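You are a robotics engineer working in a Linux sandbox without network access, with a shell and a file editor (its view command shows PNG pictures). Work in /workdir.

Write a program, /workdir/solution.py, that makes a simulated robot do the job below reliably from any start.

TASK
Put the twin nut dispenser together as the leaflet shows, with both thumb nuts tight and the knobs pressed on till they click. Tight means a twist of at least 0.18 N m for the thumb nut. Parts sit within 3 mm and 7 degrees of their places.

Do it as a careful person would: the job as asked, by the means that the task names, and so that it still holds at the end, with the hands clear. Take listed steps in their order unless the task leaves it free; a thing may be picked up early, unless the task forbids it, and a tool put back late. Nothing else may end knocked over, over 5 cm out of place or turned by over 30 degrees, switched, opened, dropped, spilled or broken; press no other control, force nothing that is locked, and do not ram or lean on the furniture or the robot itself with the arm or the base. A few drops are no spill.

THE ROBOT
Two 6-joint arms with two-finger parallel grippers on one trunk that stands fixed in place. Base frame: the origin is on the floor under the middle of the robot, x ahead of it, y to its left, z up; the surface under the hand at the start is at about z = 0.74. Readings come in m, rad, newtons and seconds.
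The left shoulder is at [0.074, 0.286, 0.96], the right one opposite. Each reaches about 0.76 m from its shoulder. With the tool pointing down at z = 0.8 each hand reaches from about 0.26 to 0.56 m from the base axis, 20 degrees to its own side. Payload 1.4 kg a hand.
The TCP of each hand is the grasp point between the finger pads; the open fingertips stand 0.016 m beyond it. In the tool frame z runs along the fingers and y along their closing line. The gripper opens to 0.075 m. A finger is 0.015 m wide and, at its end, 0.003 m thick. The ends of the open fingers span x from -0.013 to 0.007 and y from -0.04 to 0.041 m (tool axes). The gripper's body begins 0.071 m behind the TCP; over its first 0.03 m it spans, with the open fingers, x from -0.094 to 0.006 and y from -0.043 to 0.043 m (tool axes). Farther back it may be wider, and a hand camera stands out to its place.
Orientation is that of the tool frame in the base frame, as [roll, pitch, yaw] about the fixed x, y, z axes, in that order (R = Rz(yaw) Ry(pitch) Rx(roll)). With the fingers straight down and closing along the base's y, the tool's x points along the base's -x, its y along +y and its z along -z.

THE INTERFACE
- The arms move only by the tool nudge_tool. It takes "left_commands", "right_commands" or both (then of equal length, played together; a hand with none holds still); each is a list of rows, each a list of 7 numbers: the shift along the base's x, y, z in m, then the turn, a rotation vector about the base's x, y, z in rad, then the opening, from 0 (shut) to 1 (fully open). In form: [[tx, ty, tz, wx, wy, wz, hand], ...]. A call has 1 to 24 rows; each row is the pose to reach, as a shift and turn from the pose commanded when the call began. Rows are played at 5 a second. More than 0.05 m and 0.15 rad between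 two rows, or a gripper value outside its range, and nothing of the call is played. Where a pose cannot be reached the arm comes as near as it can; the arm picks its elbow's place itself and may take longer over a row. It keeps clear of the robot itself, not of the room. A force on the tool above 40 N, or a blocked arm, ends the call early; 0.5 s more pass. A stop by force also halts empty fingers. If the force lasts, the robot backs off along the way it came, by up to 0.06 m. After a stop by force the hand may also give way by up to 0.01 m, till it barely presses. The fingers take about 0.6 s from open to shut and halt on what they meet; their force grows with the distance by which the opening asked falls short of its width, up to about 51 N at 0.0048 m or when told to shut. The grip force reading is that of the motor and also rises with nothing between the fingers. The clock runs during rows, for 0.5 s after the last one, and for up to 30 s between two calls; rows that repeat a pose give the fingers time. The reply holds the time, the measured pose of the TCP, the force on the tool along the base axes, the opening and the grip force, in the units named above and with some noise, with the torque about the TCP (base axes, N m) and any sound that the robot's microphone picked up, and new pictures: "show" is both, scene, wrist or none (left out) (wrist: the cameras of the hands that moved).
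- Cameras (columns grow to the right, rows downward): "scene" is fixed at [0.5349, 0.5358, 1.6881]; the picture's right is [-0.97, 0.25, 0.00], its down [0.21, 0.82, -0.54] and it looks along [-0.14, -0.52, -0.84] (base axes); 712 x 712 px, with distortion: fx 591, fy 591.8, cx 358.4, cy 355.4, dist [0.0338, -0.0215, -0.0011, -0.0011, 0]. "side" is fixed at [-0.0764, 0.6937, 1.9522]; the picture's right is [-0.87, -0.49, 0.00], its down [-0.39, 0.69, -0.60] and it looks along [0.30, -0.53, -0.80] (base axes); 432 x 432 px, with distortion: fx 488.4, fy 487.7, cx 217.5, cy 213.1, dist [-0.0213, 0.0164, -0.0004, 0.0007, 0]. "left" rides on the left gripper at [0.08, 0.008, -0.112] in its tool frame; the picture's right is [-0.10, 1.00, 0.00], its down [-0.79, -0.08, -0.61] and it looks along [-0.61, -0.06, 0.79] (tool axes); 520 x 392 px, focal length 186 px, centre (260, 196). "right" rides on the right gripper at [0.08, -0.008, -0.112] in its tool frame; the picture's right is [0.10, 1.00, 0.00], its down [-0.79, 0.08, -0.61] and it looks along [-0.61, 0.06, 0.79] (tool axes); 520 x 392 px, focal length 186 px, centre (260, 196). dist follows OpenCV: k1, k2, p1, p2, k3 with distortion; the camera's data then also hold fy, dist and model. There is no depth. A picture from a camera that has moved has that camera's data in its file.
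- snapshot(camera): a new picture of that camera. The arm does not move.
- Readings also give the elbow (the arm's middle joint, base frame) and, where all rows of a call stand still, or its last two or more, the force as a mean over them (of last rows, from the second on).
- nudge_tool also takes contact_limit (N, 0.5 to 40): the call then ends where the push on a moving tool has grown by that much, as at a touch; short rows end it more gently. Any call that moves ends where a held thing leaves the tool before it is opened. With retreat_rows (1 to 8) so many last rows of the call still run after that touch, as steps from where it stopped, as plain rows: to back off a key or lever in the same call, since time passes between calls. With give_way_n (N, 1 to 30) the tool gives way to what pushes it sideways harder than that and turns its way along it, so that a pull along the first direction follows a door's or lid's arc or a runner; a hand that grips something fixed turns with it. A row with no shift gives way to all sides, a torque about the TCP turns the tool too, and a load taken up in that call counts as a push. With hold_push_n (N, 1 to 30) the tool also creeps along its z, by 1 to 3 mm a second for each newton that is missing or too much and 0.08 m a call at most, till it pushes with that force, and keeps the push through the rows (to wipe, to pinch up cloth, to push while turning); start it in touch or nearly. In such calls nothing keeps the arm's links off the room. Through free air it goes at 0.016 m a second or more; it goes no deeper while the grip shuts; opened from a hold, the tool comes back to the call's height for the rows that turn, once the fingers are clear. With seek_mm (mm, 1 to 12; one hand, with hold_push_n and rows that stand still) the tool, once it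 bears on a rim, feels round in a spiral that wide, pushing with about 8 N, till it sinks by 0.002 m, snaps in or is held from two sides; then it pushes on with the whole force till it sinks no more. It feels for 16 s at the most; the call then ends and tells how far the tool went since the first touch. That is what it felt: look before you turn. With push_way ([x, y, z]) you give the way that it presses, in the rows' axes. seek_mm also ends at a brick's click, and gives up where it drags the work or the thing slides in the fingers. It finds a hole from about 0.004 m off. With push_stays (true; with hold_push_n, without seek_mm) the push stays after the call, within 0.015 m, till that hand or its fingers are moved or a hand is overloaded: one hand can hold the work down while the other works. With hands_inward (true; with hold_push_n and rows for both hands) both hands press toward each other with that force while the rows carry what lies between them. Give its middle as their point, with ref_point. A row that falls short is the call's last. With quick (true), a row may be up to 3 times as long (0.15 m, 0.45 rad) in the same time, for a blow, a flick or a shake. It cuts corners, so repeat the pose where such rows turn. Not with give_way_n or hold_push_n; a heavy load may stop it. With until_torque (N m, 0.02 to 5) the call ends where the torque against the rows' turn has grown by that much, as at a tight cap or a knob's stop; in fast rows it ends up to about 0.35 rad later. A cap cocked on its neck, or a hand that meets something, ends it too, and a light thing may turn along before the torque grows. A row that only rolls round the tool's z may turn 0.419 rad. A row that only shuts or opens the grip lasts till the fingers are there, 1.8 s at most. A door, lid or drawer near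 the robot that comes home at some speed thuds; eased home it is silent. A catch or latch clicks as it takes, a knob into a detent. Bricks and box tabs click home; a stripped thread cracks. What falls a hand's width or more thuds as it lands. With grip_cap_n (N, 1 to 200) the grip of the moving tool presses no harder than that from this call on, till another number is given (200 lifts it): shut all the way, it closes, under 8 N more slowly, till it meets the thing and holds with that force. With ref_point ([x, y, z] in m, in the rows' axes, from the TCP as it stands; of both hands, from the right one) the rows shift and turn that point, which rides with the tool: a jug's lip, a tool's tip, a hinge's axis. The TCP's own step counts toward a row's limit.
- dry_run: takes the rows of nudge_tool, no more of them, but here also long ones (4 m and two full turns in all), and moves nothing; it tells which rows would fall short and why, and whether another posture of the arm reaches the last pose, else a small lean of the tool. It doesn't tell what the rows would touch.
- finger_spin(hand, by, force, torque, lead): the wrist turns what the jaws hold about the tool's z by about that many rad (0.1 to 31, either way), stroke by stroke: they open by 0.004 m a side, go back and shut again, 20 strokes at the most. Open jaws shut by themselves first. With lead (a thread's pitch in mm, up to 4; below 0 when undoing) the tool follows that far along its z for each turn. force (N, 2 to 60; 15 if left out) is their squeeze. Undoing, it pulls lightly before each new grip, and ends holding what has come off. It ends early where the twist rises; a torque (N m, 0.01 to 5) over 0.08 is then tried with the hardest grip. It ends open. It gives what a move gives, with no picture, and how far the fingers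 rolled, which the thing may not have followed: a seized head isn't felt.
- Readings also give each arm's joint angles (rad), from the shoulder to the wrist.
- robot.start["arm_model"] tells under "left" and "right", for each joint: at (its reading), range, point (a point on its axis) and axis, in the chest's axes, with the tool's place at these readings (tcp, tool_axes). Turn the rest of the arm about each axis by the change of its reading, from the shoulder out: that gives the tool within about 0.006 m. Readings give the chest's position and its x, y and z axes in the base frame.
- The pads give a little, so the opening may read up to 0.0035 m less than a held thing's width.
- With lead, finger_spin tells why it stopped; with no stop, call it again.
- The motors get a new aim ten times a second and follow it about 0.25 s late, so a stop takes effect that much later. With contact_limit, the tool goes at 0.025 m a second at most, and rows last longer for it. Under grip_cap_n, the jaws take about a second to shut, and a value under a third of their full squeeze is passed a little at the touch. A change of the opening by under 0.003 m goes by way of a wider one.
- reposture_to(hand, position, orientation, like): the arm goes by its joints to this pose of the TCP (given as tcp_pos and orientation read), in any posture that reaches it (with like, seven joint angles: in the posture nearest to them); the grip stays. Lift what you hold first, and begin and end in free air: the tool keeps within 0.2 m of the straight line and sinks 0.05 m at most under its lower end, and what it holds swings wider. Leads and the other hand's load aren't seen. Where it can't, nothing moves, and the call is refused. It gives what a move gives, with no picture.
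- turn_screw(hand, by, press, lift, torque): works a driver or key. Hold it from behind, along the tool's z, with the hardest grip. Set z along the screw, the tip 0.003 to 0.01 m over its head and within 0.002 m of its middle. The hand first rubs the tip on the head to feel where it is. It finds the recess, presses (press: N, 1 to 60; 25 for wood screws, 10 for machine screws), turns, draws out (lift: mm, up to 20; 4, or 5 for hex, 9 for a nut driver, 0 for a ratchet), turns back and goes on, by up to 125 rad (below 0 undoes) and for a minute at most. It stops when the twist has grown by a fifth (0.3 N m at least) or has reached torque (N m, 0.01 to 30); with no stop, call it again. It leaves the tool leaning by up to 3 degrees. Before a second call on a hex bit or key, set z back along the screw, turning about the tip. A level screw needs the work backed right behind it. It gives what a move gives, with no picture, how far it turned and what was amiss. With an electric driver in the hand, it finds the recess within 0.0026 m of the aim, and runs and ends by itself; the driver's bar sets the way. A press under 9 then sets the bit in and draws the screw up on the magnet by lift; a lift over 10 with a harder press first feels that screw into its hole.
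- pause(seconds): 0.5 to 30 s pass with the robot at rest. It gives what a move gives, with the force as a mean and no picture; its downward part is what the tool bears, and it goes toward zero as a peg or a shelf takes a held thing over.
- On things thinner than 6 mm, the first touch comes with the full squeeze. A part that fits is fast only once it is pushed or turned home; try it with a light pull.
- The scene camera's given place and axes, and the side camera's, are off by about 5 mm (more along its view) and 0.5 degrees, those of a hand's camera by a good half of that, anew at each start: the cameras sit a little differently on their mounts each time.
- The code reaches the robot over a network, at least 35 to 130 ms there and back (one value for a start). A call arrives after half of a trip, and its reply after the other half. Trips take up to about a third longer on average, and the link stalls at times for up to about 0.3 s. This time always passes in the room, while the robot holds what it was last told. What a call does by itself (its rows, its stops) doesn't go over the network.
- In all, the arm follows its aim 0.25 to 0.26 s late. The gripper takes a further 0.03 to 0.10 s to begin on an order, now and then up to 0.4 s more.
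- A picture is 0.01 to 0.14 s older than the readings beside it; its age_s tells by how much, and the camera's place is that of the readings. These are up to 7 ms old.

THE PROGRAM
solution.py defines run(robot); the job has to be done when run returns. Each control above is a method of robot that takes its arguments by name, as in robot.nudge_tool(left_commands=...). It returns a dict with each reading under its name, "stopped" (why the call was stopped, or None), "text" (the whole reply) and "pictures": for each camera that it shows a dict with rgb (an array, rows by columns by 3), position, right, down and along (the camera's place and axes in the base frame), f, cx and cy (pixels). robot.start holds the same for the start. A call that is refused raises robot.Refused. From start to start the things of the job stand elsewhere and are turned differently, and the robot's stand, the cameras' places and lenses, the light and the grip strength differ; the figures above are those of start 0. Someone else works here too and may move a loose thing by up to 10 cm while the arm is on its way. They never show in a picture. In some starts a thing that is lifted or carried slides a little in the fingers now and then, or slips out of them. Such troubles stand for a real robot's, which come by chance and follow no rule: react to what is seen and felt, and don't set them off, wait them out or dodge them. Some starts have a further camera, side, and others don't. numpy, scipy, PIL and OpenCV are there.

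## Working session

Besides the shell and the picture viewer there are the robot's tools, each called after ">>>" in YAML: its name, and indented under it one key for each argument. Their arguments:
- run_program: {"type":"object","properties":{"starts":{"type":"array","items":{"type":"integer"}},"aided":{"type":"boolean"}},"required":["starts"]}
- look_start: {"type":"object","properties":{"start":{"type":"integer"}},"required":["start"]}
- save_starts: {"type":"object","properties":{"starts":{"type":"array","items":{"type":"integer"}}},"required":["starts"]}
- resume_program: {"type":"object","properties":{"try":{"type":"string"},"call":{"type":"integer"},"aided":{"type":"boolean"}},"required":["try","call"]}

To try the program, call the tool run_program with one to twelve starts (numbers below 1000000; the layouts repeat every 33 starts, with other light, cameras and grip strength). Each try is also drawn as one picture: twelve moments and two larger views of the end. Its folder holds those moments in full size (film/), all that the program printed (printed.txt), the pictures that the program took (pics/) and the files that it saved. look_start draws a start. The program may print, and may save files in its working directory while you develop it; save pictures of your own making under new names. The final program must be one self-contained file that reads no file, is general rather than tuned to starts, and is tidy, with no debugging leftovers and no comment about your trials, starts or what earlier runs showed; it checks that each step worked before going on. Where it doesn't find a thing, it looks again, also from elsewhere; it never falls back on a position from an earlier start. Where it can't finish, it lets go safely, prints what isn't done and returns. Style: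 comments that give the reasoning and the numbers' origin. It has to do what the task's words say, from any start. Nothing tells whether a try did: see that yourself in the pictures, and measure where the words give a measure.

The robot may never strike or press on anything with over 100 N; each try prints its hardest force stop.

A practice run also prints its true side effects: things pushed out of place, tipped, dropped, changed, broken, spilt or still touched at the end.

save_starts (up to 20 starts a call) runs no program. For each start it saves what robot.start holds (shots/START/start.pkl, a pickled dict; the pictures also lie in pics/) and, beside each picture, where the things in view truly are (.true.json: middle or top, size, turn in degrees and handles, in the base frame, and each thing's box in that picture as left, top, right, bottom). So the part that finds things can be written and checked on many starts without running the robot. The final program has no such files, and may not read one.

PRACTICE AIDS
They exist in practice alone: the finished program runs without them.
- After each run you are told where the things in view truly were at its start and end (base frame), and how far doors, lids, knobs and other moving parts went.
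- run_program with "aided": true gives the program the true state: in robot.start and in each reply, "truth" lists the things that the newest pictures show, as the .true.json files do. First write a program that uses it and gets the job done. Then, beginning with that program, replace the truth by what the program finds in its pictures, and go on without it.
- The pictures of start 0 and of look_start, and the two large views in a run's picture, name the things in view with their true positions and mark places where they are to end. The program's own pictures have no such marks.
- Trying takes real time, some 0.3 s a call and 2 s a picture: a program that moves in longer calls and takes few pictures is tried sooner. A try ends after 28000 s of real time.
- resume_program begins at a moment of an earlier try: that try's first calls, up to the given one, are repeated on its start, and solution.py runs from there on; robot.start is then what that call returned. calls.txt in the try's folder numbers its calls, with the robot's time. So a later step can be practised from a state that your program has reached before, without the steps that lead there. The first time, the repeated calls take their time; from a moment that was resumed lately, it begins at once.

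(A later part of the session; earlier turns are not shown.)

```bash
cd /workdir && wc -l src/*.py && cat src/10_geom.py src/20_parts.py
```

```text
   194 src/10_geom.py
   125 src/20_parts.py
   266 src/25_arm.py
   364 src/30_vision.py
   135 src/35_search.py
   206 src/40_world.py
   325 src/50_plan.py
   191 src/60_motion.py
    98 src/65_eyes.py
   326 src/70_hands.py
   290 src/80_job.py
  2520 total
import cv2
import numpy as np
from scipy.spatial import KDTree
from scipy.spatial.transform import Rotation

MM = 0.001
DEG = np.pi / 180
EX, EY, EZ = np.eye(3)
TABLE = 0.74
# Materials. VAGUE hides what is behind it but has no edges that could be trusted.
NOTHING, VAGUE, BLACK, ORANGE, METAL, WHITE, BLUE, RED, GREEN, CLEAR, WOOD, YELLOW = range(12)


# ------------------------------------------------------------------ rigid motions

def rot(vector):
    return cv2.Rodrigues(np.asarray(vector, float).reshape(3, 1))[0]


def rotvec(matrix):
    return Rotation.from_matrix(matrix).as_rotvec()


def frame(p=(0, 0, 0), R=None):
    T = np.eye(4)
    T[:3, 3] = p
    if R is not None:
        T[:3, :3] = R
    return T


def turned(vector):
    return frame(R=rot(vector))


def at(x, y, z):
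    return frame(np.array([x, y, z]) * MM)


def planar(x, y, z, yaw):
    return frame((x, y, z), rot(yaw * EZ))


def inverse(T):
    return frame(-T[:3, :3].T @ T[:3, 3], T[:3, :3].T)


def apply(T, points):
    """The points moved by T, which may be a stack of poses."""
    points = np.asarray(points, float)
    shift = T[..., :3, 3] if points.ndim == 1 else T[..., None, :3, 3]
    return points @ np.swapaxes(T[..., :3, :3], -1, -2) + shift


def hinge(axis, angle, place=(0, 0, 0)):
    """Poses at a place, turned about axis 0, 1 or 2 by each of the angles."""
    i, j = (axis + 1) % 3, (axis + 2) % 3
    T = np.tile(frame(place), np.shape(angle) + (1, 1))
    T[..., i, i] = T[..., j, j] = np.cos(angle)
    T[..., j, i] = np.sin(angle)
    T[..., i, j] = -T[..., j, i]
    return T


def adjoint(T):
    """Takes a small step (shift, turn) in T's own axes to the same motion about the outer origin."""
    A = np.kron(np.eye(2), T[:3, :3])
    A[:3, 3:] = np.cross(T[:3, 3], T[:3, :3].T).T
    return A


def stepped(step):
    return frame(step[:3], rot(step[3:]))


def step_of(T):
    return np.r_[T[:3, 3], rotvec(T[:3, :3])]


def shifted(T, shift):
    return frame(shift) @ T


def nudged(T, step):
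    """T shifted by step[:3] and turned about its own origin by step[3:], both in the outer axes."""
    return frame(T[:3, 3] + step[:3], rot(step[3:]) @ T[:3, :3])


def difference(A, B):
    """The step that nudges B onto A."""
    return np.r_[A[:3, 3] - B[:3, 3], rotvec(A[:3, :3] @ B[:3, :3].T)]


def yaw_of(T):
    return np.arctan2(T[1, 0], T[0, 0])


def wrap(angle, period=2 * np.pi):
    return (angle + period / 2) % period - period / 2


def norm(v):
    return float(np.linalg.norm(v))


def ramp(x, zero, one):
    return np.clip((x - zero) / (one - zero), 0, 1)


def spread(shift, turn):
    """Six standard deviations from millimetres and degrees, each one number or three."""
    return np.r_[np.broadcast_to(shift, 3) * MM, np.broadcast_to(turn, 3) * DEG]


# ------------------------------------------------------------------ meshes (given in mm)

def circle(r, z, x=0, y=0, n=24):
    a = (np.arange(n) / n - 1 / 8) * 2 * np.pi
    return np.c_[x + r * np.cos(a), y + r * np.sin(a), np.full(n, z)]


def rectangle(w, d, z, x=0, y=0, n=4):
    corners = np.array([[1, -1], [1, 1], [-1, 1], [-1, -1], [1, -1]]) * [w / 2, d / 2] + [x, y]
    t = np.arange(n) * 4 / n
    return np.c_[np.interp(t, range(5), corners[:, 0]), np.interp(t, range(5), corners[:, 1]), np.full(n, z)]


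def loft(stuff, *rings, tube=False):
    """A solid skinned over rings that run up its outside (and, for a tube, down its inside)."""
    n, m = len(rings[0]), len(rings)
    faces = []
    for k in range(m if tube else m - 1):
        a, b = k * n, (k + 1) % m * n
        for i in range(n):
            j = (i + 1) % n
            faces += [(a + i, a + j, b + j), (a + i, b + j, b + i)]
    if not tube:
        top = (m - 1) * n
        for i in range(1, n - 1):
            faces += [(0, i + 1, i), (top, top + i, top + i + 1)]
    return np.vstack(rings), np.array(faces), stuff


def block(stuff, x0, x1, y0, y1, z0, z1):
    return loft(stuff, *[rectangle(x1 - x0, y1 - y0, z, (x0 + x1) / 2, (y0 + y1) / 2) for z in (z0, z1)])


def lathe(stuff, profile, x=0, n=24, tube=False):
    return loft(stuff, *[circle(r, z, x, n=n) for r, z in profile], tube=tube)


def stack(stuff, profile, x=0, y=0, tube=False):
    return loft(stuff, *[rectangle(w, d, z, x, y) for w, d, z in profile], tube=tube)


def placed(solid, T):
    return apply(T, solid[0]), solid[1], solid[2]


class Mesh:
    """A union of solids, with the edges that can show in a picture."""

    def __init__(self, *solids):
        starts = np.cumsum([0] + [len(s[0]) for s in solids])
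        self.points = np.vstack([s[0] for s in solids]) * MM
        self.faces = np.vstack([s[1] + k for s, k in zip(solids, starts)])
        self.stuff = np.concatenate([np.full(len(s[1]), s[2]) for s in solids])
        a, b, c = self.points[self.faces].transpose(1, 0, 2)
        self.normals = np.cross(b - a, c - a)
        self.normals /= np.linalg.norm(self.normals, axis=1, keepdims=True) + 1e-18
        sides = {}
        for f, (i, j, k) in enumerate(self.faces.tolist()):
            for pair in (i, j), (j, k), (k, i):
                sides.setdefault((min(pair), max(pair)), []).append(f)
        edges = np.array([(*pair, *fs) for pair, fs in sides.items() if len(fs) == 2])
        bend = np.einsum("ij,ij->i", self.normals[edges[:, 2]], self.normals[edges[:, 3]])
        self.edges = edges[bend < 0.9995]
        # Gentler bends are facets of a round surface: they show only as its outline.
        self.sharp = bend[bend < 0.9995] < np.cos(24 * DEG)
        self.low, self.high = self.points.min(0), self.points.max(0)

    def specks(self, count):
        """Points spread as evenly as can be over the surface, and their materials."""
        random = np.random.default_rng(0)
        corners = self.points[self.faces]
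        area = np.linalg.norm(np.cross(corners[:, 1] - corners[:, 0], corners[:, 2] - corners[:, 0]), axis=1)
        area *= np.where(self.stuff == VAGUE, 1e-9, 1)
        faces = random.choice(len(area), 30 * count, p=area / area.sum())
        points = np.einsum("ij,ijk->ik", random.dirichlet((1, 1, 1), len(faces)), corners[faces])
        chosen, apart = [], np.linalg.norm(points - points.mean(0), axis=1) + 1
        for _ in range(count):
            chosen.append(apart.argmax())
            apart = np.minimum(apart, np.linalg.norm(points - points[chosen[-1]], axis=1))
        return points[chosen], self.stuff[faces[chosen]]


# ------------------------------------------------------------------ the kit
# Sizes are in mm, measured by fitting these models to pictures of the kit. Each part's axes are those that it
# has in the finished dispenser, seen from the front: x to the right, y to the back, z up from its underside.

ALONG_Y = turned(-90 * DEG * EX)
STUD, STATION = 118, 48
DECK, POST_TOP, PLATE_TOP, STUD_TOP = 16, 88, 98, 110


def stand_solids():
    yield stack(BLACK, [(269.5, 112, 3.5), (269.5, 112, DECK - 1.2), (267, 109.5, DECK)], 0, -11.6)
    for s in -1, 1:
        yield stack(ORANGE, [(22, 72, DECK), (22, 52, POST_TOP)], s * STUD)
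        yield lathe(METAL, [(3, POST_TOP), (3, STUD_TOP - 1), (2, STUD_TOP)], s * STUD, n=16)
        yield lathe(BLACK, [(27.5, DECK), (27.5, 22.7), (23.4, 22.7), (23.4, DECK)], s * STATION, tube=True)
        yield stack(BLACK, [(61, 11, DECK), (61, 11, 26), (57, 7, 26), (57, 7, DECK)], s * STATION, -57, True)


def plate_solids():
    for s in -1, 1:
        yield loft(METAL, *[rectangle(85, 54, z, s * 42.5) for z in (0, 9.8)],
                   *[rectangle(33.2, 33.2, z, s * STATION) for z in (9.8, 0)], tube=True)
        yield loft(METAL, *[rectangle(46, 54, z, s * 108, n=16) for z in (0, 9.8)],
                   *[circle(3.6, z, s * STUD, n=16) for z in (9.8, 0)], tube=True)


def housing_solids():
    yield stack(BLACK, [(27, 27, 0), (31.8, 31.8, 2), (31.8, 31.8, 23), (57.8, 47.8, 23), (57.8, 47.8, 36)])
    yield block(VAGUE, -25, 25, -20, 20, 36, 37)
    # The notched walls, section by section; their top is chamfered on the outside.
    top = [(-28.9, 61.4), (-27.4, 63.3), (-7.7, 63.3), (-6.6, 61.4), (-4.31, 57.2), (-4.3, 45.8)]
    sections = [np.array([(x, 19.9, 36), (x, 23.9, 36), (x, 23.9, min(z - 0.01, 61.4)), (x, 22.4 if z > 62 else 23.9, z),
                          (x, 19.9, z)]) for x, z in top + [(-x, z) for x, z in top[::-1]]]
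    side = [rectangle(w, 39.8, z, 24.9 + w / 2) for w, z in ((4, 36), (4, 61.4), (2.5, 63.3))]
    for T in hinge(2, [0, np.pi]):
        yield placed(loft(BLACK, *sections), T)
        yield placed(loft(BLACK, *side), T)


def wheel_solids():
    """The wheel's origin is on its shaft, in the middle of the vanes."""
    solids = [lathe(WHITE, [(2.8, -44.7), (4.1, -43.2), (4.1, -18.2)], n=16), lathe(WHITE, [(4.1, 18.2), (4.1, 27.2)], n=16),
              lathe(BLUE, [(7.8, -18.2), (7.8, 18.2)], n=16)]
    solids += [placed(block(BLUE, -19.8, 19.8, -1.3, 1.3, -18.2, 18.2), turned(k * 60 * DEG * EZ)) for k in range(3)]
    return [placed(solid, ALONG_Y) for solid in solids]


def hopper_solids():
    yield stack(CLEAR, [(64.8, 54.2, 0), (64.8, 54.2, 7.3), (85.5, 55.3, 39.4), (85.5, 55.3, 103.8)])
    yield stack(WHITE, [(85.8, 55.4, 103.8), (85.8, 55.4, 108.1), (85, 54.6, 108.1), (85, 54.6, 103.8)], tube=True)


def lid_solids(colour):
    yield stack(colour, [(74, 43.6, 0), (78.2, 47.8, 2), (78.2, 47.8, 8.5), (87.5, 56.7, 8.5), (87.5, 56.7, 11.8),
                         (35, 12.8, 11.8), (35, 12.8, 26.7), (33.4, 11.2, 27.7)])


def ticket_solids(colour):
    yield block(colour, -27.1, 27.1, -1.7, 1.7, 0, 42)
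    yield block(YELLOW, 1.2, 23.7, -1.75, 0, 15.5, 37.2)


def leaflet_solids():
    """An A3 sheet that leans back by 30 degrees, and the foot that it stands on."""
    yield placed(block(WHITE, -210, 210, 0, 3, 0, 298), hinge(0, -30 * DEG, (0, 0, 2)))
    yield block(VAGUE, -210, 210, 10, 190, 0, 3)
    yield stack(VAGUE, [(300, 170, 3), (300, 10, 200)], 0, 125)


class Kind:
    """A part's shape, and the boxes (x0, x1, y0, y1, z0, z1) that the robot keeps clear of.

    period is the turn about z after which it looks the same (0: it is round); rest is the height of its origin
    where it is laid out."""

    def __init__(self, name, solids, boxes=None, period=360, rest=0):
        self.name, self.solids, self.period, self.rest = name, list(solids), period * DEG, rest * MM
        self.mesh = Mesh(*self.solids)
        self.boxes = np.array(boxes).reshape(-1, 3, 2) * MM if boxes else np.c_[self.mesh.low, self.mesh.high][None]
        self.middle = (self.mesh.low + self.mesh.high) / 2
        self.radius = norm(self.mesh.high - self.mesh.low) / 2
        self.specks, self.speck_stuff = self.mesh.specks(48)


STAND = Kind("stand", stand_solids(), [
    (-135, 135, -68, 45, 0, 16), (-78, 78, -63, 28, 16, 26), (107, 129, -36, 36, 16, 52), (-129, -107, -36, 36, 16, 52),
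    (107, 129, -31, 31, 52, 88), (-129, -107, -31, 31, 52, 88), (115, 121, -3, 3, 88, 110), (-121, -115, -3, 3, 88, 110)])
PLATE = Kind("bridge plate", plate_solids(), period=180)
CUP = Kind("cup", [lathe(WHITE, [(22, 0), (22.4, 8), (27.25, 41.6), (24.7, 41.6), (20, 4)], n=32)], period=0)
NUT = Kind("thumb nut", [lathe(BLACK, [(12.8, 5.4), (12.8, 15.4), (3.2, 15.9), (3.2, 5.4)], tube=True),
                         lathe(WOOD, [(6.9, 0), (6.9, 5.4)], n=16)], period=0)
HOUSING = Kind("housing", housing_solids(), [
    (-15, 15, -15, 15, 0, 23), (-29, 29, -24, 24, 23, 40), (-29, -25, -24, 24, 40, 63), (25, 29, -24, 24, 40, 63),
    (-29, 29, -24, -20, 40, 63), (-29, 29, 20, 24, 40, 63)], 180)
WHEEL = Kind("paddle wheel", wheel_solids(), [(-20, 20, -19, 19, -18, 18), (-4, 4, -45, 27, -4, 4)], rest=17.8)
KNOB = Kind("knob", [lathe(ORANGE, [(15, 0), (15, 12.1), (13.3, 12.6), (13.3, 17.1), (12.6, 18)])], period=0)
HOPPER = Kind("hopper", hopper_solids(),
              [(-33, 33, -28, 28, 0, 10), (-38, 38, -28, 28, 10, 24), (-43, 43, -28, 28, 24, 108)], 180)
LID_BOXES = [(-38, 38, -23, 23, 0, 8), (-44, 44, -28.5, 28.5, 8, 12), (-17, 17, -6, 6, 12, 27)]
RED_LID = Kind("red lid", lid_solids(RED), LID_BOXES, 180)
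GREEN_LID = Kind("green lid", lid_solids(GREEN), LID_BOXES, 180)
RED_TICKET = Kind("red ticket", ticket_solids(RED))
GREEN_TICKET = Kind("green ticket", ticket_solids(GREEN))
RACK = Kind("ticket rack", [block(VAGUE, -77, 77, -18, -3, 0, 18), block(VAGUE, -77, 77, 3, 18, 0, 18)])
LEAFLET = Kind("leaflet", leaflet_solids(), [(-210, 210, 0.577 * z, 190, z, z + 26) for z in range(0, 260, 26)])
TICKETS, LIDS = (RED_TICKET, GREEN_TICKET), (RED_LID, GREEN_LID)


def lying(kind, tip, spin=0):
    """A part on the table with its middle over the origin, spun about its z and then tipped about x (degrees)."""
    T = hinge(0, tip * DEG) @ hinge(2, spin * DEG)
    return shifted(T, -apply(T, kind.middle) * (1, 1, 0) - apply(T, kind.mesh.points)[:, 2].min() * EZ)


# The other ways in which parts come to rest after a fall. The cup's and the nut's angles are those of their flanks.
TOPPLED = {kind: [lying(kind, *turn) for turn in turns] for kind, turns in {
    CUP: [(83,), (180,)], NUT: [(42.5,), (90,), (180,)], KNOB: [(90,), (180,)], HOUSING: [(90,), (90, 90), (180,)],
    HOPPER: [(90,), (90, 90)], RED_TICKET: [(90,), (-90,)], GREEN_TICKET: [(90,), (-90,)]}.items()}


def rests(kind, fallen):
    """The ways in which a part may lie on the table. A ticket cannot stand there."""
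    return [frame(kind.rest * EZ)] * (kind not in TICKETS) + (TOPPLED.get(kind, []) if fallen else [])
```

```bash
cd /workdir && cat src/25_arm.py src/40_world.py
```

```text
# ------------------------------------------------------------------ what is known, and how well

class Node:
    """Something with a pose that the pictures can correct. Its errors fill one slot of the shared covariance."""

    slot, trust = slice(0, 0), 1.0

    def motion(self):
        """How the node moves (about the base's origin) with each of the estimated errors."""
        J = self.parent.motion() if self.parent else np.zeros((6, Belief.SIZE))
        J[:, self.slot] += adjoint(self.pose())[:, :self.slot.stop - self.slot.start]
        return J

    def __init__(self, local, parent=None):
        self.local, self.parent = local, parent

    def pose(self):
        return self.parent.pose() @ self.local if self.parent else self.local

    def correct(self, step):
        self.local = self.local @ stepped(step)

    def root(self):
        return self.parent.root() if self.parent else self


class Body(Node):
    """A thing on the table. trust tells how well the latest pictures bore it out; at 0 its place is not known."""

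    def __init__(self, kind, local, parent=None):
        super().__init__(local, parent)
        self.kind, self.trust, self.fallen = kind, 0.0, False
        # The seat that it was last taken from, and the places where it was sought in vain.
        self.source, self.refuted = None, []

    def middle(self):
        return apply(self.pose(), self.kind.middle)

    def shape(self):
        return self.kind.mesh, self.pose()

    def toppled(self):
        return not self.parent and self.local[2, 2] < 0.9


class Belief:
    """One Kalman filter over the arms' errors, the cameras' mounts and the parts' poses."""

    SIZE = 2 * 21 + 6 * (4 + 20)

    def __init__(self):
        self.P = np.zeros((self.SIZE, self.SIZE))
        self.nodes = []

    def add(self, node, sd):
        start = self.nodes[-1].slot.stop if self.nodes else 0
        node.slot = slice(start, start + len(sd))
        self.nodes.append(node)
        self.loosen(node, sd)
        return node

    def forget(self, node, sd, about=None):
        self.P[node.slot], self.P[:, node.slot] = 0, 0
        self.loosen(node, sd, about)

    def loosen(self, node, sd, about=None):
        """Adds doubt: sd is given in the node's own axes, or in those of the pose about."""
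        root = np.diag(sd) if about is None else adjoint(inverse(node.pose()) @ about) * sd
        self.P[node.slot, node.slot] += root @ root.T

    def correct(self, change):
        for node in self.nodes:
            node.correct(change[node.slot])

    def attach(self, body, parent, pose):
        """From now on the body, at this pose, moves with this parent (None: the table)."""
        F = np.eye(self.SIZE)
        F[body.slot] = adjoint(inverse(pose)) @ (body.motion() - (parent.motion() if parent else 0))
        self.P = F @ self.P @ F.T
        body.parent, body.local = parent, inverse(parent.pose()) @ pose if parent else pose

    def impose(self, body, pose, sd, about):
        """Takes in that the body has this pose on its parent; sd is infinite where that is not known."""
        rows = adjoint(inverse(about) @ body.pose()) / sd[:, None]
        miss = step_of(inverse(about) @ pose @ inverse(body.pose()) @ about) / sd
        H = np.zeros_like(self.P)
        H[body.slot, body.slot] = rows.T @ rows
        self.P = self.narrowed(H)
        self.correct(self.P[:, body.slot] @ rows.T @ miss)

    def narrowed(self, information):
        P = np.linalg.solve(np.eye(self.SIZE) + self.P @ information, self.P)
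        return (P + P.T) / 2


# ------------------------------------------------------------------ the arms
# Lengths and joint ranges are those of robot.start["arm_model"]; the left arm mirrors the right.

LIMITS = np.array([[-2.583, 3.019], [-1.536, 2.059], [0.035, 3.054], [-1.536, 1.536], [0.035, 3.107], [-2.059, 2.059]])
UPPER, FORE, CRANK, WRIST = 0.264, 0.245, 0.06, 0.074
DOWN = turned(np.pi * EY)
FLANGE = at(-44, 0, -166.3) @ DOWN
OPEN = 0.075
# The middle of the fingertips' pads.
PINCH = at(-1, 0, 7)
# Measured on this robot, joint by joint: how far the command has to lead (rad) before friction lets the joint
# follow, how far from its aim the joint then comes to rest, and its torque (N m) for each rad that it trails.
BAND = np.array([7, 17, 12, 12, 10, 8]) * 1e-3
SCATTER = np.array([2.5, 4, 6, 3, 2.5, 2]) * 1e-3
STIFFNESS = np.array([80, 80, 80, 10, 10, 10])
# A finger as the hand's camera shows it, in mm: z, x of its far edge, y of its inner and outer face.
FIN = [(-66, -85, 3.5, 26.5), (-50, -63, 3, 24), (-25, -42, 2, 14.3), (-12, -29, 1, 7.7), (-4, -21, 0.3, 6.2),
       (6, -13, 0.1, 4.1), (14.4, -4, 0, 2.5)]
FINGERS = [Kind("finger", [loft(BLACK, *[rectangle(6.2 - x, y1 - y0, z, (6.2 + x) / 2, s * (y0 + y1) / 2)
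                                         for z, x, y0, y1 in FIN]),
                           block(VAGUE, -96, 9, *sorted((0, s * 32)), -82, -62)]) for s in (1, -1)]
# Boxes round the upper arm, forearm, wrist and hand, to tell what they hide in a picture.
HIDING = {1: Mesh(block(VAGUE, -50, 50, -55, 55, -50, 310)), 2: Mesh(block(VAGUE, -50, 290, -48, 48, -20, 110)),
          3: Mesh(block(VAGUE, -50, 105, -50, 50, -115, 45)),
          5: Mesh(block(VAGUE, -96, 10, -48, 48, -108, -66), block(VAGUE, -84, -4, -40, 40, -175, -100))}
CAMERA_CASE = Mesh(block(VAGUE, 0, 102, -26, 26, -145, -92))
# Balls (x, y, z, radius) that fill the same links of the left arm and one finger, to keep them clear of the room.
# The links' are 5 mm too thick, since they are placed less exactly than the fingers.
BALLS = {
    2: [(x, 0, 60, 47) for x in (0, 60, 120, 180, 245)],
    3: [(0, 0, -50, 47), (62, 0, -74, 47)],
    5: [(x, y, -87, 22) for x in (-10, -44, -78) for y in (-28, 0, 28)]
    + [(-44, 0, -122, 41), (-44, 0, -160, 41), (85, 8, -118, 21), (55, 6, -122, 13), (25, 4, -125, 13)]}
FIN_BALLS = np.array([(x, (y0 + y1) / 2, z, (y1 - y0) / 2) for z, far, y0, y1 in [*FIN, (-38, -53, 2.5, 19)]
                      for x in np.linspace(far + (y1 - y0) / 2, 6.2 - (y1 - y0) / 2, 3)]) * MM
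# The robot's own deck, pole and the arms' feet, in the base frame.
TRUNK = np.array([(-82, 163, -433, 433, 798, 862), (-100, 0, -50, 50, 862, 1700),
                  (15, 105, 255, 345, 862, 950), (15, 105, -345, -255, 862, 950)])
TRUNK_SHAPE = Mesh(*[block(VAGUE, *box) for box in TRUNK]), np.eye(4)


def links(side, q):
    """Frames of the six links for joint angles q (or a stack of them); the last is the tool's."""
    q = np.moveaxis(q, -1, 0)
    frames = [hinge(2, side * q[0], (0.06, -0.3 * side, 0.96))]
    for joint in (hinge(1, q[1], (0.02, 0, 0)), hinge(1, q[2] - np.pi / 2, (0, 0, UPPER)),
                  hinge(1, q[3] - np.pi / 2, (FORE, 0, CRANK)), hinge(0, side * (np.pi / 2 - q[4]), (0, 0, -WRIST)),
                  hinge(2, -side * q[5]) @ FLANGE):
        frames.append(frames[-1] @ joint)
    return frames


def angles(side, T):
    """Joint angles for tool poses T, and the length that the arm has to spare (below 0: out of reach)."""
    T = T @ inverse(FLANGE)
    x, y, z = np.moveaxis(T[..., :3, 3] - (0.06, -0.3 * side, 0.96), -1, 0)
    azimuth = np.arctan2(y, x)
    T = hinge(2, -azimuth) @ T
    pitch, lean = np.arctan2(T[..., 0, 2], T[..., 2, 2]), -np.arcsin(np.clip(T[..., 1, 2], -1, 1))
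    T = hinge(0, -lean) @ hinge(1, -pitch) @ T
    out, up = np.hypot(x, y) + WRIST * np.sin(pitch) - 0.02, z + WRIST * np.cos(pitch)
    far, fore = np.hypot(out, up), np.hypot(FORE, CRANK)
    shoulder = np.arctan2(out, up) - np.arccos(np.clip((UPPER ** 2 + far ** 2 - fore ** 2) / (2 * UPPER * far), -1, 1))
    elbow = np.arccos(np.clip((far ** 2 - UPPER ** 2 - fore ** 2) / (2 * UPPER * fore), -1, 1)) + np.arctan2(CRANK, FORE)
    q = [side * azimuth, shoulder, elbow, wrap(pitch - shoulder - elbow + np.pi), np.pi / 2 - side * lean,
         -side * np.arctan2(T[..., 1, 0], T[..., 0, 0])]
    return np.stack(q, -1), UPPER + fore - far


def levers(q):
    """How strongly the arm's weight bends the shoulder, elbow and wrist."""
    fore = q[..., 1] + q[..., 2] - np.pi / 2
    hand = -0.12 * np.sin(fore + q[..., 3] - np.pi / 2)
    reach = FORE * np.cos(fore) + CRANK * np.sin(fore)
    zero = np.zeros_like(hand)
    return np.stack([zero, UPPER * np.sin(q[..., 1]) + 0.6 * reach + 0.3 * hand, reach + 0.6 * hand, hand, zero, zero], -1)


class Arm(Node):
    """Where an arm truly is for its readings: its foot, its joints' zeros and their bending are estimated,
    and a last small error at the tool (the wobble) that fades as the arm moves on."""

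    PRIOR = np.r_[spread(10, 0.8), np.array([2, 2, 2, 3.5, 2.5, 2.5]) * DEG, [0.06] * 3, np.zeros(6)]
    WOBBLE = spread(0.9, 0.3)

    def __init__(self, name, reply):
        self.name, self.side = name, 1 if name == "right" else -1
        # The part in the hand, how it is held, the seat that it goes to, and how well it fitted the last picture.
        self.parent, self.held, self.grip, self.target, self.fitted = None, None, None, None, 0
        self.foot = np.array([0.06, -0.3 * self.side, 0.96])
        self.errors = np.zeros(21)
        self.read(reply)
        self.command, self.opening, self.load = self.q.copy(), min(self.width, OPEN), np.zeros(6)
        self.unlearn()

    def unlearn(self):
        # Rows are steps from the commanded pose, which is not told: after a stop the arm is astray from it.
        self.astray = False
        # How far each joint hangs off its command and how far friction makes it trail, with their covariance.
        self.sag, self.band = np.zeros(6), BAND.copy()
        self.doubt = [np.eye(2) * (0.2 * band) ** 2 for band in BAND]

    def read(self, reply):
        self.told = frame(reply[self.name + "_tcp_pos"],
                          Rotation.from_euler("xyz", reply[self.name + "_orientation"]).as_matrix())
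        # The tool's pose is given with more digits than the joints' angles are.
        self.q = angles(self.side, self.told)[0]
        self.width = reply[self.name + "_width"]

    def holds(self):
        return self.width > 0.4 * self.grip.width

    def correct(self, step):
        self.errors = self.errors + step

    def base(self):
        return shifted(stepped(self.errors[:6]), self.foot) @ frame(-self.foot)

    def bent(self, q):
        return self.errors[6:12] + levers(q) * np.r_[0, self.errors[12:15], 0, 0]

    def frames(self, q):
        base = self.base()
        frames = [base @ link for link in links(self.side, q + self.bent(q))]
        return frames[:5] + [frames[5] @ stepped(self.errors[15:])]

    def tool(self, q):
        return self.frames(q)[5]

    def pose(self):
        return self.tool(self.q)

    def solve(self, T):
        """The readings at which the tool truly is at T, and the reach to spare."""
        true, spare = angles(self.side, inverse(self.base()) @ T @ inverse(stepped(self.errors[15:])))
        return true - self.bent(true - self.bent(true)), spare

    def screws(self, q):
        """The motion about the base's origin for a turn of each joint."""
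        frames = self.frames(q)
        frames[5] = frames[5] @ inverse(FLANGE)
        signs = self.side, 1, 1, 1, -self.side, -self.side
        return np.array([s * adjoint(T)[:, 3 + axis] for T, axis, s in zip(frames, (2, 1, 1, 1, 0, 2), signs)]).T

    def steering(self, pose):
        """How a pose that rides on the tool moves, in its own axes, for a turn of each joint."""
        return adjoint(inverse(pose)) @ self.screws(self.q)

    def motion(self):
        screws = self.screws(self.q)
        J = np.zeros((6, Belief.SIZE))
        J[:, self.slot] = np.c_[adjoint(frame(self.foot)), screws, (screws * levers(self.q))[:, 1:4], adjoint(self.pose())]
        return J

    def fingers(self):
        return [Body(kind, frame(s * self.width / 2 * EY), self) for kind, s in zip(FINGERS, (1, -1))]

    def shapes(self, own_camera):
        frames = self.frames(self.q)
        return ([(mesh, frames[k]) for k, mesh in HIDING.items()] + [finger.shape() for finger in self.fingers()]
                + [(CAMERA_CASE, frames[5])] * (not own_camera))

    def balls(self, q, width):
        """Centres and radii of the balls that fill the arm; the fingers' come last."""
        frames = self.frames(q)
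        groups = [(frames[k], np.array(balls) * (1, -self.side, 1, 1) * MM) for k, balls in BALLS.items()]
        groups += [(frames[5], (FIN_BALLS + (0, width / 2, 0, 0)) * (1, s, 1, 1)) for s in (1, -1)]
        return (np.concatenate([apply(T, balls[:, :3]) for T, balls in groups], -2),
                np.concatenate([balls[:, 3] for _, balls in groups]))


# ------------------------------------------------------------------ the robot's picture of the room

# Large things first: what they explain of a picture is not mistaken for a smaller one.
KIT = [STAND, LEAFLET, PLATE, RED_LID, GREEN_LID, HOUSING, HOUSING, WHEEL, WHEEL, HOPPER, HOPPER, RACK, CUP, CUP,
       KNOB, KNOB, NUT, NUT]
# These run along the table, to within so many degrees.
FACING = {LEAFLET: 0, STAND: 49, RACK: 49}
# These are modelled only well enough to keep clear of them.
SCENERY = LEAFLET, RACK


class World:
    LOST, SURE = 0.22, 0.62

    def __init__(self, start):
        self.belief = Belief()
        self.arms = {name: self.belief.add(Arm(name, start), Arm.PRIOR) for name in ("left", "right")}
        for arm in self.arms.values():
            self.drift(arm, np.inf)
        self.cameras, self.woods, self.table = {}, {}, None
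        self.kit = [self.belief.add(Body(kind, np.eye(4)), np.zeros(6)) for kind in KIT]
        self.stand, self.rack = self.of(STAND)[0], self.of(RACK)[0]
        for kind, x in (GREEN_TICKET, -43), (RED_TICKET, 43):
            self.kit.append(self.belief.add(Body(kind, at(x, 0, 8), self.rack), spread((3, 1, 0.3), (2, 0.2, 1.5))))

    @property
    def bodies(self):
        """Those whose place is known."""
        return [body for body in self.kit if body.root().trust]

    def of(self, kind):
        return [body for body in self.kit if body.kind is kind]

    def missing(self, trust=0):
        return [body for body in self.kit if not body.parent and body.trust <= trust]

    def drift(self, arm, way):
        """After the tool has gone this way (m), less is known of its wobble."""
        kept = np.exp(-way / 0.15)
        slot = slice(arm.slot.start + 15, arm.slot.stop)
        P = self.belief.P
        P[slot] *= kept
        P[:, slot] *= kept
        P[slot, slot] += np.diag(Arm.WOBBLE ** 2 * (1 - kept ** 2))
        arm.errors[15:] *= kept

    def read(self, reply):
        for arm in self.arms.values():
            before = arm.told
            arm.read(reply)
            step = difference(arm.told, before)
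            self.drift(arm, norm(step[:3]) + 0.2 * norm(step[3:]))

    def lay(self, body, pose, shift, turn):
        """The body lies on the table at about this pose (mm, degrees)."""
        body.parent, body.local = None, pose
        self.belief.forget(body, spread((shift, shift, 0.2), (0.1, 0.1, turn)), frame(body.middle()))

    def mislay(self, body):
        """The body has fallen, somewhere near its last place."""
        self.lay(body, planar(*body.middle()[:2], TABLE + body.kind.rest, 0), 30, 0)
        body.trust, body.fallen = 0, True

    def take(self, arm, body, grip):
        """The body is between the pads now, and has squared itself to them."""
        tool = arm.pose()
        self.belief.attach(body, arm, body.pose())
        self.belief.loosen(body, spread((0.5, 5, 0.3), (4, 1, 8)), tool)
        self.belief.impose(body, tool @ inverse(grip.T), spread((np.inf, 0.8, np.inf), (1, np.inf, 1)), tool)
        arm.held, arm.grip, arm.target = body, grip, None

    def stir(self, body, size=1.0):
        """The body may have slid: between the pads, in its seat or on the table."""
        if isinstance(body.parent, Arm):
            # It slides where its weight or a seat pushes it, and swings about the line between the pads.
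            pinch = body.parent.pose() @ PINCH
            self.belief.loosen(body, size * spread(0.5, (2, 9, 2)), pinch)
            self.belief.loosen(body, np.sqrt(size) * spread((0, 0, 5), 0), frame(pinch[:3, 3]))
            self.belief.loosen(body, size * spread((0, 0, 2), 0))
        elif body.parent:
            self.belief.loosen(body, size * spread(3.5, 4))
        else:
            turn = min(10, 0.4 / body.kind.radius)
            self.belief.loosen(body, size * spread((8, 8, 0), (0, 0, turn)), frame(body.middle()))

    def view(self, name, picture):
        view, arm = View(picture), self.arms.get(name)
        if name not in self.cameras:
            # How far the cameras sit from their told places is given with the robot's description.
            mount = Node(inverse(arm.told) @ view.T, arm) if arm else Node(view.T)
            self.cameras[name] = self.belief.add(mount, spread(2.7, 0.3) if arm else spread((5, 5, 9), 0.5))
        view.camera = self.cameras[name]
        view.T = view.camera.pose()
        view.blockers = [TRUNK_SHAPE] + [shape for other in self.arms.values() for shape in other.shapes(other is arm)]
        wood = view.wood_colour()
        if wood is not None:
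            self.woods[name] = wood
        view.classify(self.woods.get(name, np.array([165, 153, 122])))
        return view

    def fit(self, view, fingers=False):
        """Fits the bodies to a view. Gives, for each that it should show, how well it bears the body out and how
        much that counts."""
        shown = [body for body in self.bodies if self.in_view(view, body)]
        fitted, blockers = [body for body in shown if body.kind not in SCENERY], view.blockers
        if fingers:
            meshes = [kind.mesh for kind in FINGERS]
            view.blockers = [s for s in blockers if s[0] not in meshes or norm(s[1][:3, 3] - view.T[:3, 3]) > 0.17]
            fitted += view.camera.parent.fingers()
        fit = Fit(self.belief, view, fitted, [body for body in shown if body not in fitted])
        view.blockers, seen, weight = blockers, {}, {}
        for body in [body for body in shown if body in fit.support]:
            colour, visible = colours(view, body.kind, body.pose(), [b.shape() for b in shown if b is not body])
            if visible > 0.25:
                seen[body] = fit.support[body] * ramp(colour, 0.1, 0.45)
                weight[body] = 0.6 * ramp(visible, 0.3, 0.8) * ramp(fit.length[body], 0, 120)
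        return seen, weight

    def absorb(self, name, picture, watched=(), fingers=False):
        """Takes in a picture. The watched bodies are sought farther off if they do not fit where they were."""
        view = self.view(name, picture)
        seen, weight = self.fit(view, fingers)
        arm = self.arms.get(name)
        slid = [body for body in watched if seen.get(body, 1) < (max(0.6, arm.fitted - 0.12) if arm and body is arm.held else 0.6)]
        for body in slid:
            self.stir(body)
        if slid:
            seen, weight = self.fit(view, fingers)
        if arm:
            arm.fitted = seen.get(arm.held, 0)
        # A picture that fits nothing may be at fault itself.
        if any(quality > Fit.GOOD and body.root() is not view.camera.root() for body, quality in seen.items()):
            for body in seen:
                judged = self.rack if body.parent is self.rack else body
                if judged.trust and not judged.parent:
                    judged.trust += weight[body] * (seen[body] - judged.trust) * (1 if judged is body else 0.5)
                    judged.trust *= judged.trust > self.LOST
        return view, seen

    @staticmethod
    def in_view(view, body):
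        local = apply(inverse(view.T), body.middle())
        size = view.f * body.kind.radius / max(local[2], 0.02)
        return local[2] > -body.kind.radius and size > 6 and view.inside(view.pixels(local), -1.5 * size - 15)

    def with_load(self, body):
        """One shape for a body and all that it carries."""
        parts = [(b.kind, inverse(body.pose()) @ b.pose()) for b in self.kit if b.root() is body]
        if len(parts) == 1:
            return body.kind
        return Kind(body.kind.name, [placed(solid, frame(T[:3, 3] / MM, T[:3, :3])) for kind, T in parts for solid in kind.solids])

    def refit(self, view, bodies):
        fitted = [body for body in self.bodies if body.root() in bodies and body.kind not in SCENERY]
        if fitted:
            Fit(self.belief, view, fitted, [body for body in self.bodies if body not in fitted])

    def review(self, view, body):
        """Corrects a bare body on the table if a close view shows that it lies otherwise. Tells whether it did."""
        if body.parent or self.with_load(body) is not body.kind or not (body.fallen or body.kind.name in RIVALS):
            return False
        search = Search(view, self.table, [b.shape() for b in self.bodies if b is not body])
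        if body.fallen:
            region = np.repeat(body.middle()[:2], 2) + np.tile((-0.03, 0.03), 2)
            quality, pose = search.find(body.kind, region, rests(body.kind, True), most=5)
            wrong = quality > max(Fit.GOOD, search.check(body.kind, body.pose())[0] + 0.06)
        else:
            quality, pose = search.settle(body.kind, body.pose())
            wrong = quality > Fit.GOOD and norm(difference(pose, body.pose())[3:]) > 1
        if wrong:
            self.lay(body, pose, 3, 3)
            self.refit(view, [body])
        return wrong

    def discover(self, view, least):
        """Places the missing bodies that fit the view at least so well, and doubtful ones that fit better elsewhere."""
        if self.table is None:
            self.table = view.table()
        search, found = None, []
        for body in self.missing(self.SURE):
            if body is not self.stand and not self.stand.trust:
                break
            if body.trust and body.kind in (STAND, LEAFLET):
                continue
            search = search or Search(view, self.table, [b.shape() for b in self.bodies])
            kind, region, limit = self.with_load(body), self.table.copy(), FACING.get(body.kind)
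            yaws = None if limit is None else (np.arange(-limit, limit + 1, 7) - 90) * DEG
            (x, y), ways = self.stand.pose()[:2, 3], rests(body.kind, body.fallen)
            if kind is LEAFLET:
                # It stands behind the stand. Its white is that of the wall, so only the wood round it places it.
                quality, pose = Search(view, (-9, 9, -9, 9), search.known).find(
                    kind, (x + 0.06, x + 0.25, y - 0.25, y + 0.25), ways, yaws, most=1)
            else:
                # Farther along the table lies somebody else's work.
                region[2:] = np.clip(region[2:], y - 0.7, y + 0.7) if self.stand.trust else region[2:]
                quality, pose = search.find(kind, region, ways, yaws, refuted=body.refuted)
            # These three have colours and sizes that nothing else has.
            quality = np.sqrt(quality) if body.kind in FACING else quality
            if quality > max(least, body.trust + 0.2):
                self.lay(body, pose, 12, 6 if kind.period or body.fallen else 0)
                body.trust = quality
                found.append(body)
                search.explain([(kind.mesh, pose)])
        self.refit(view, found)
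```

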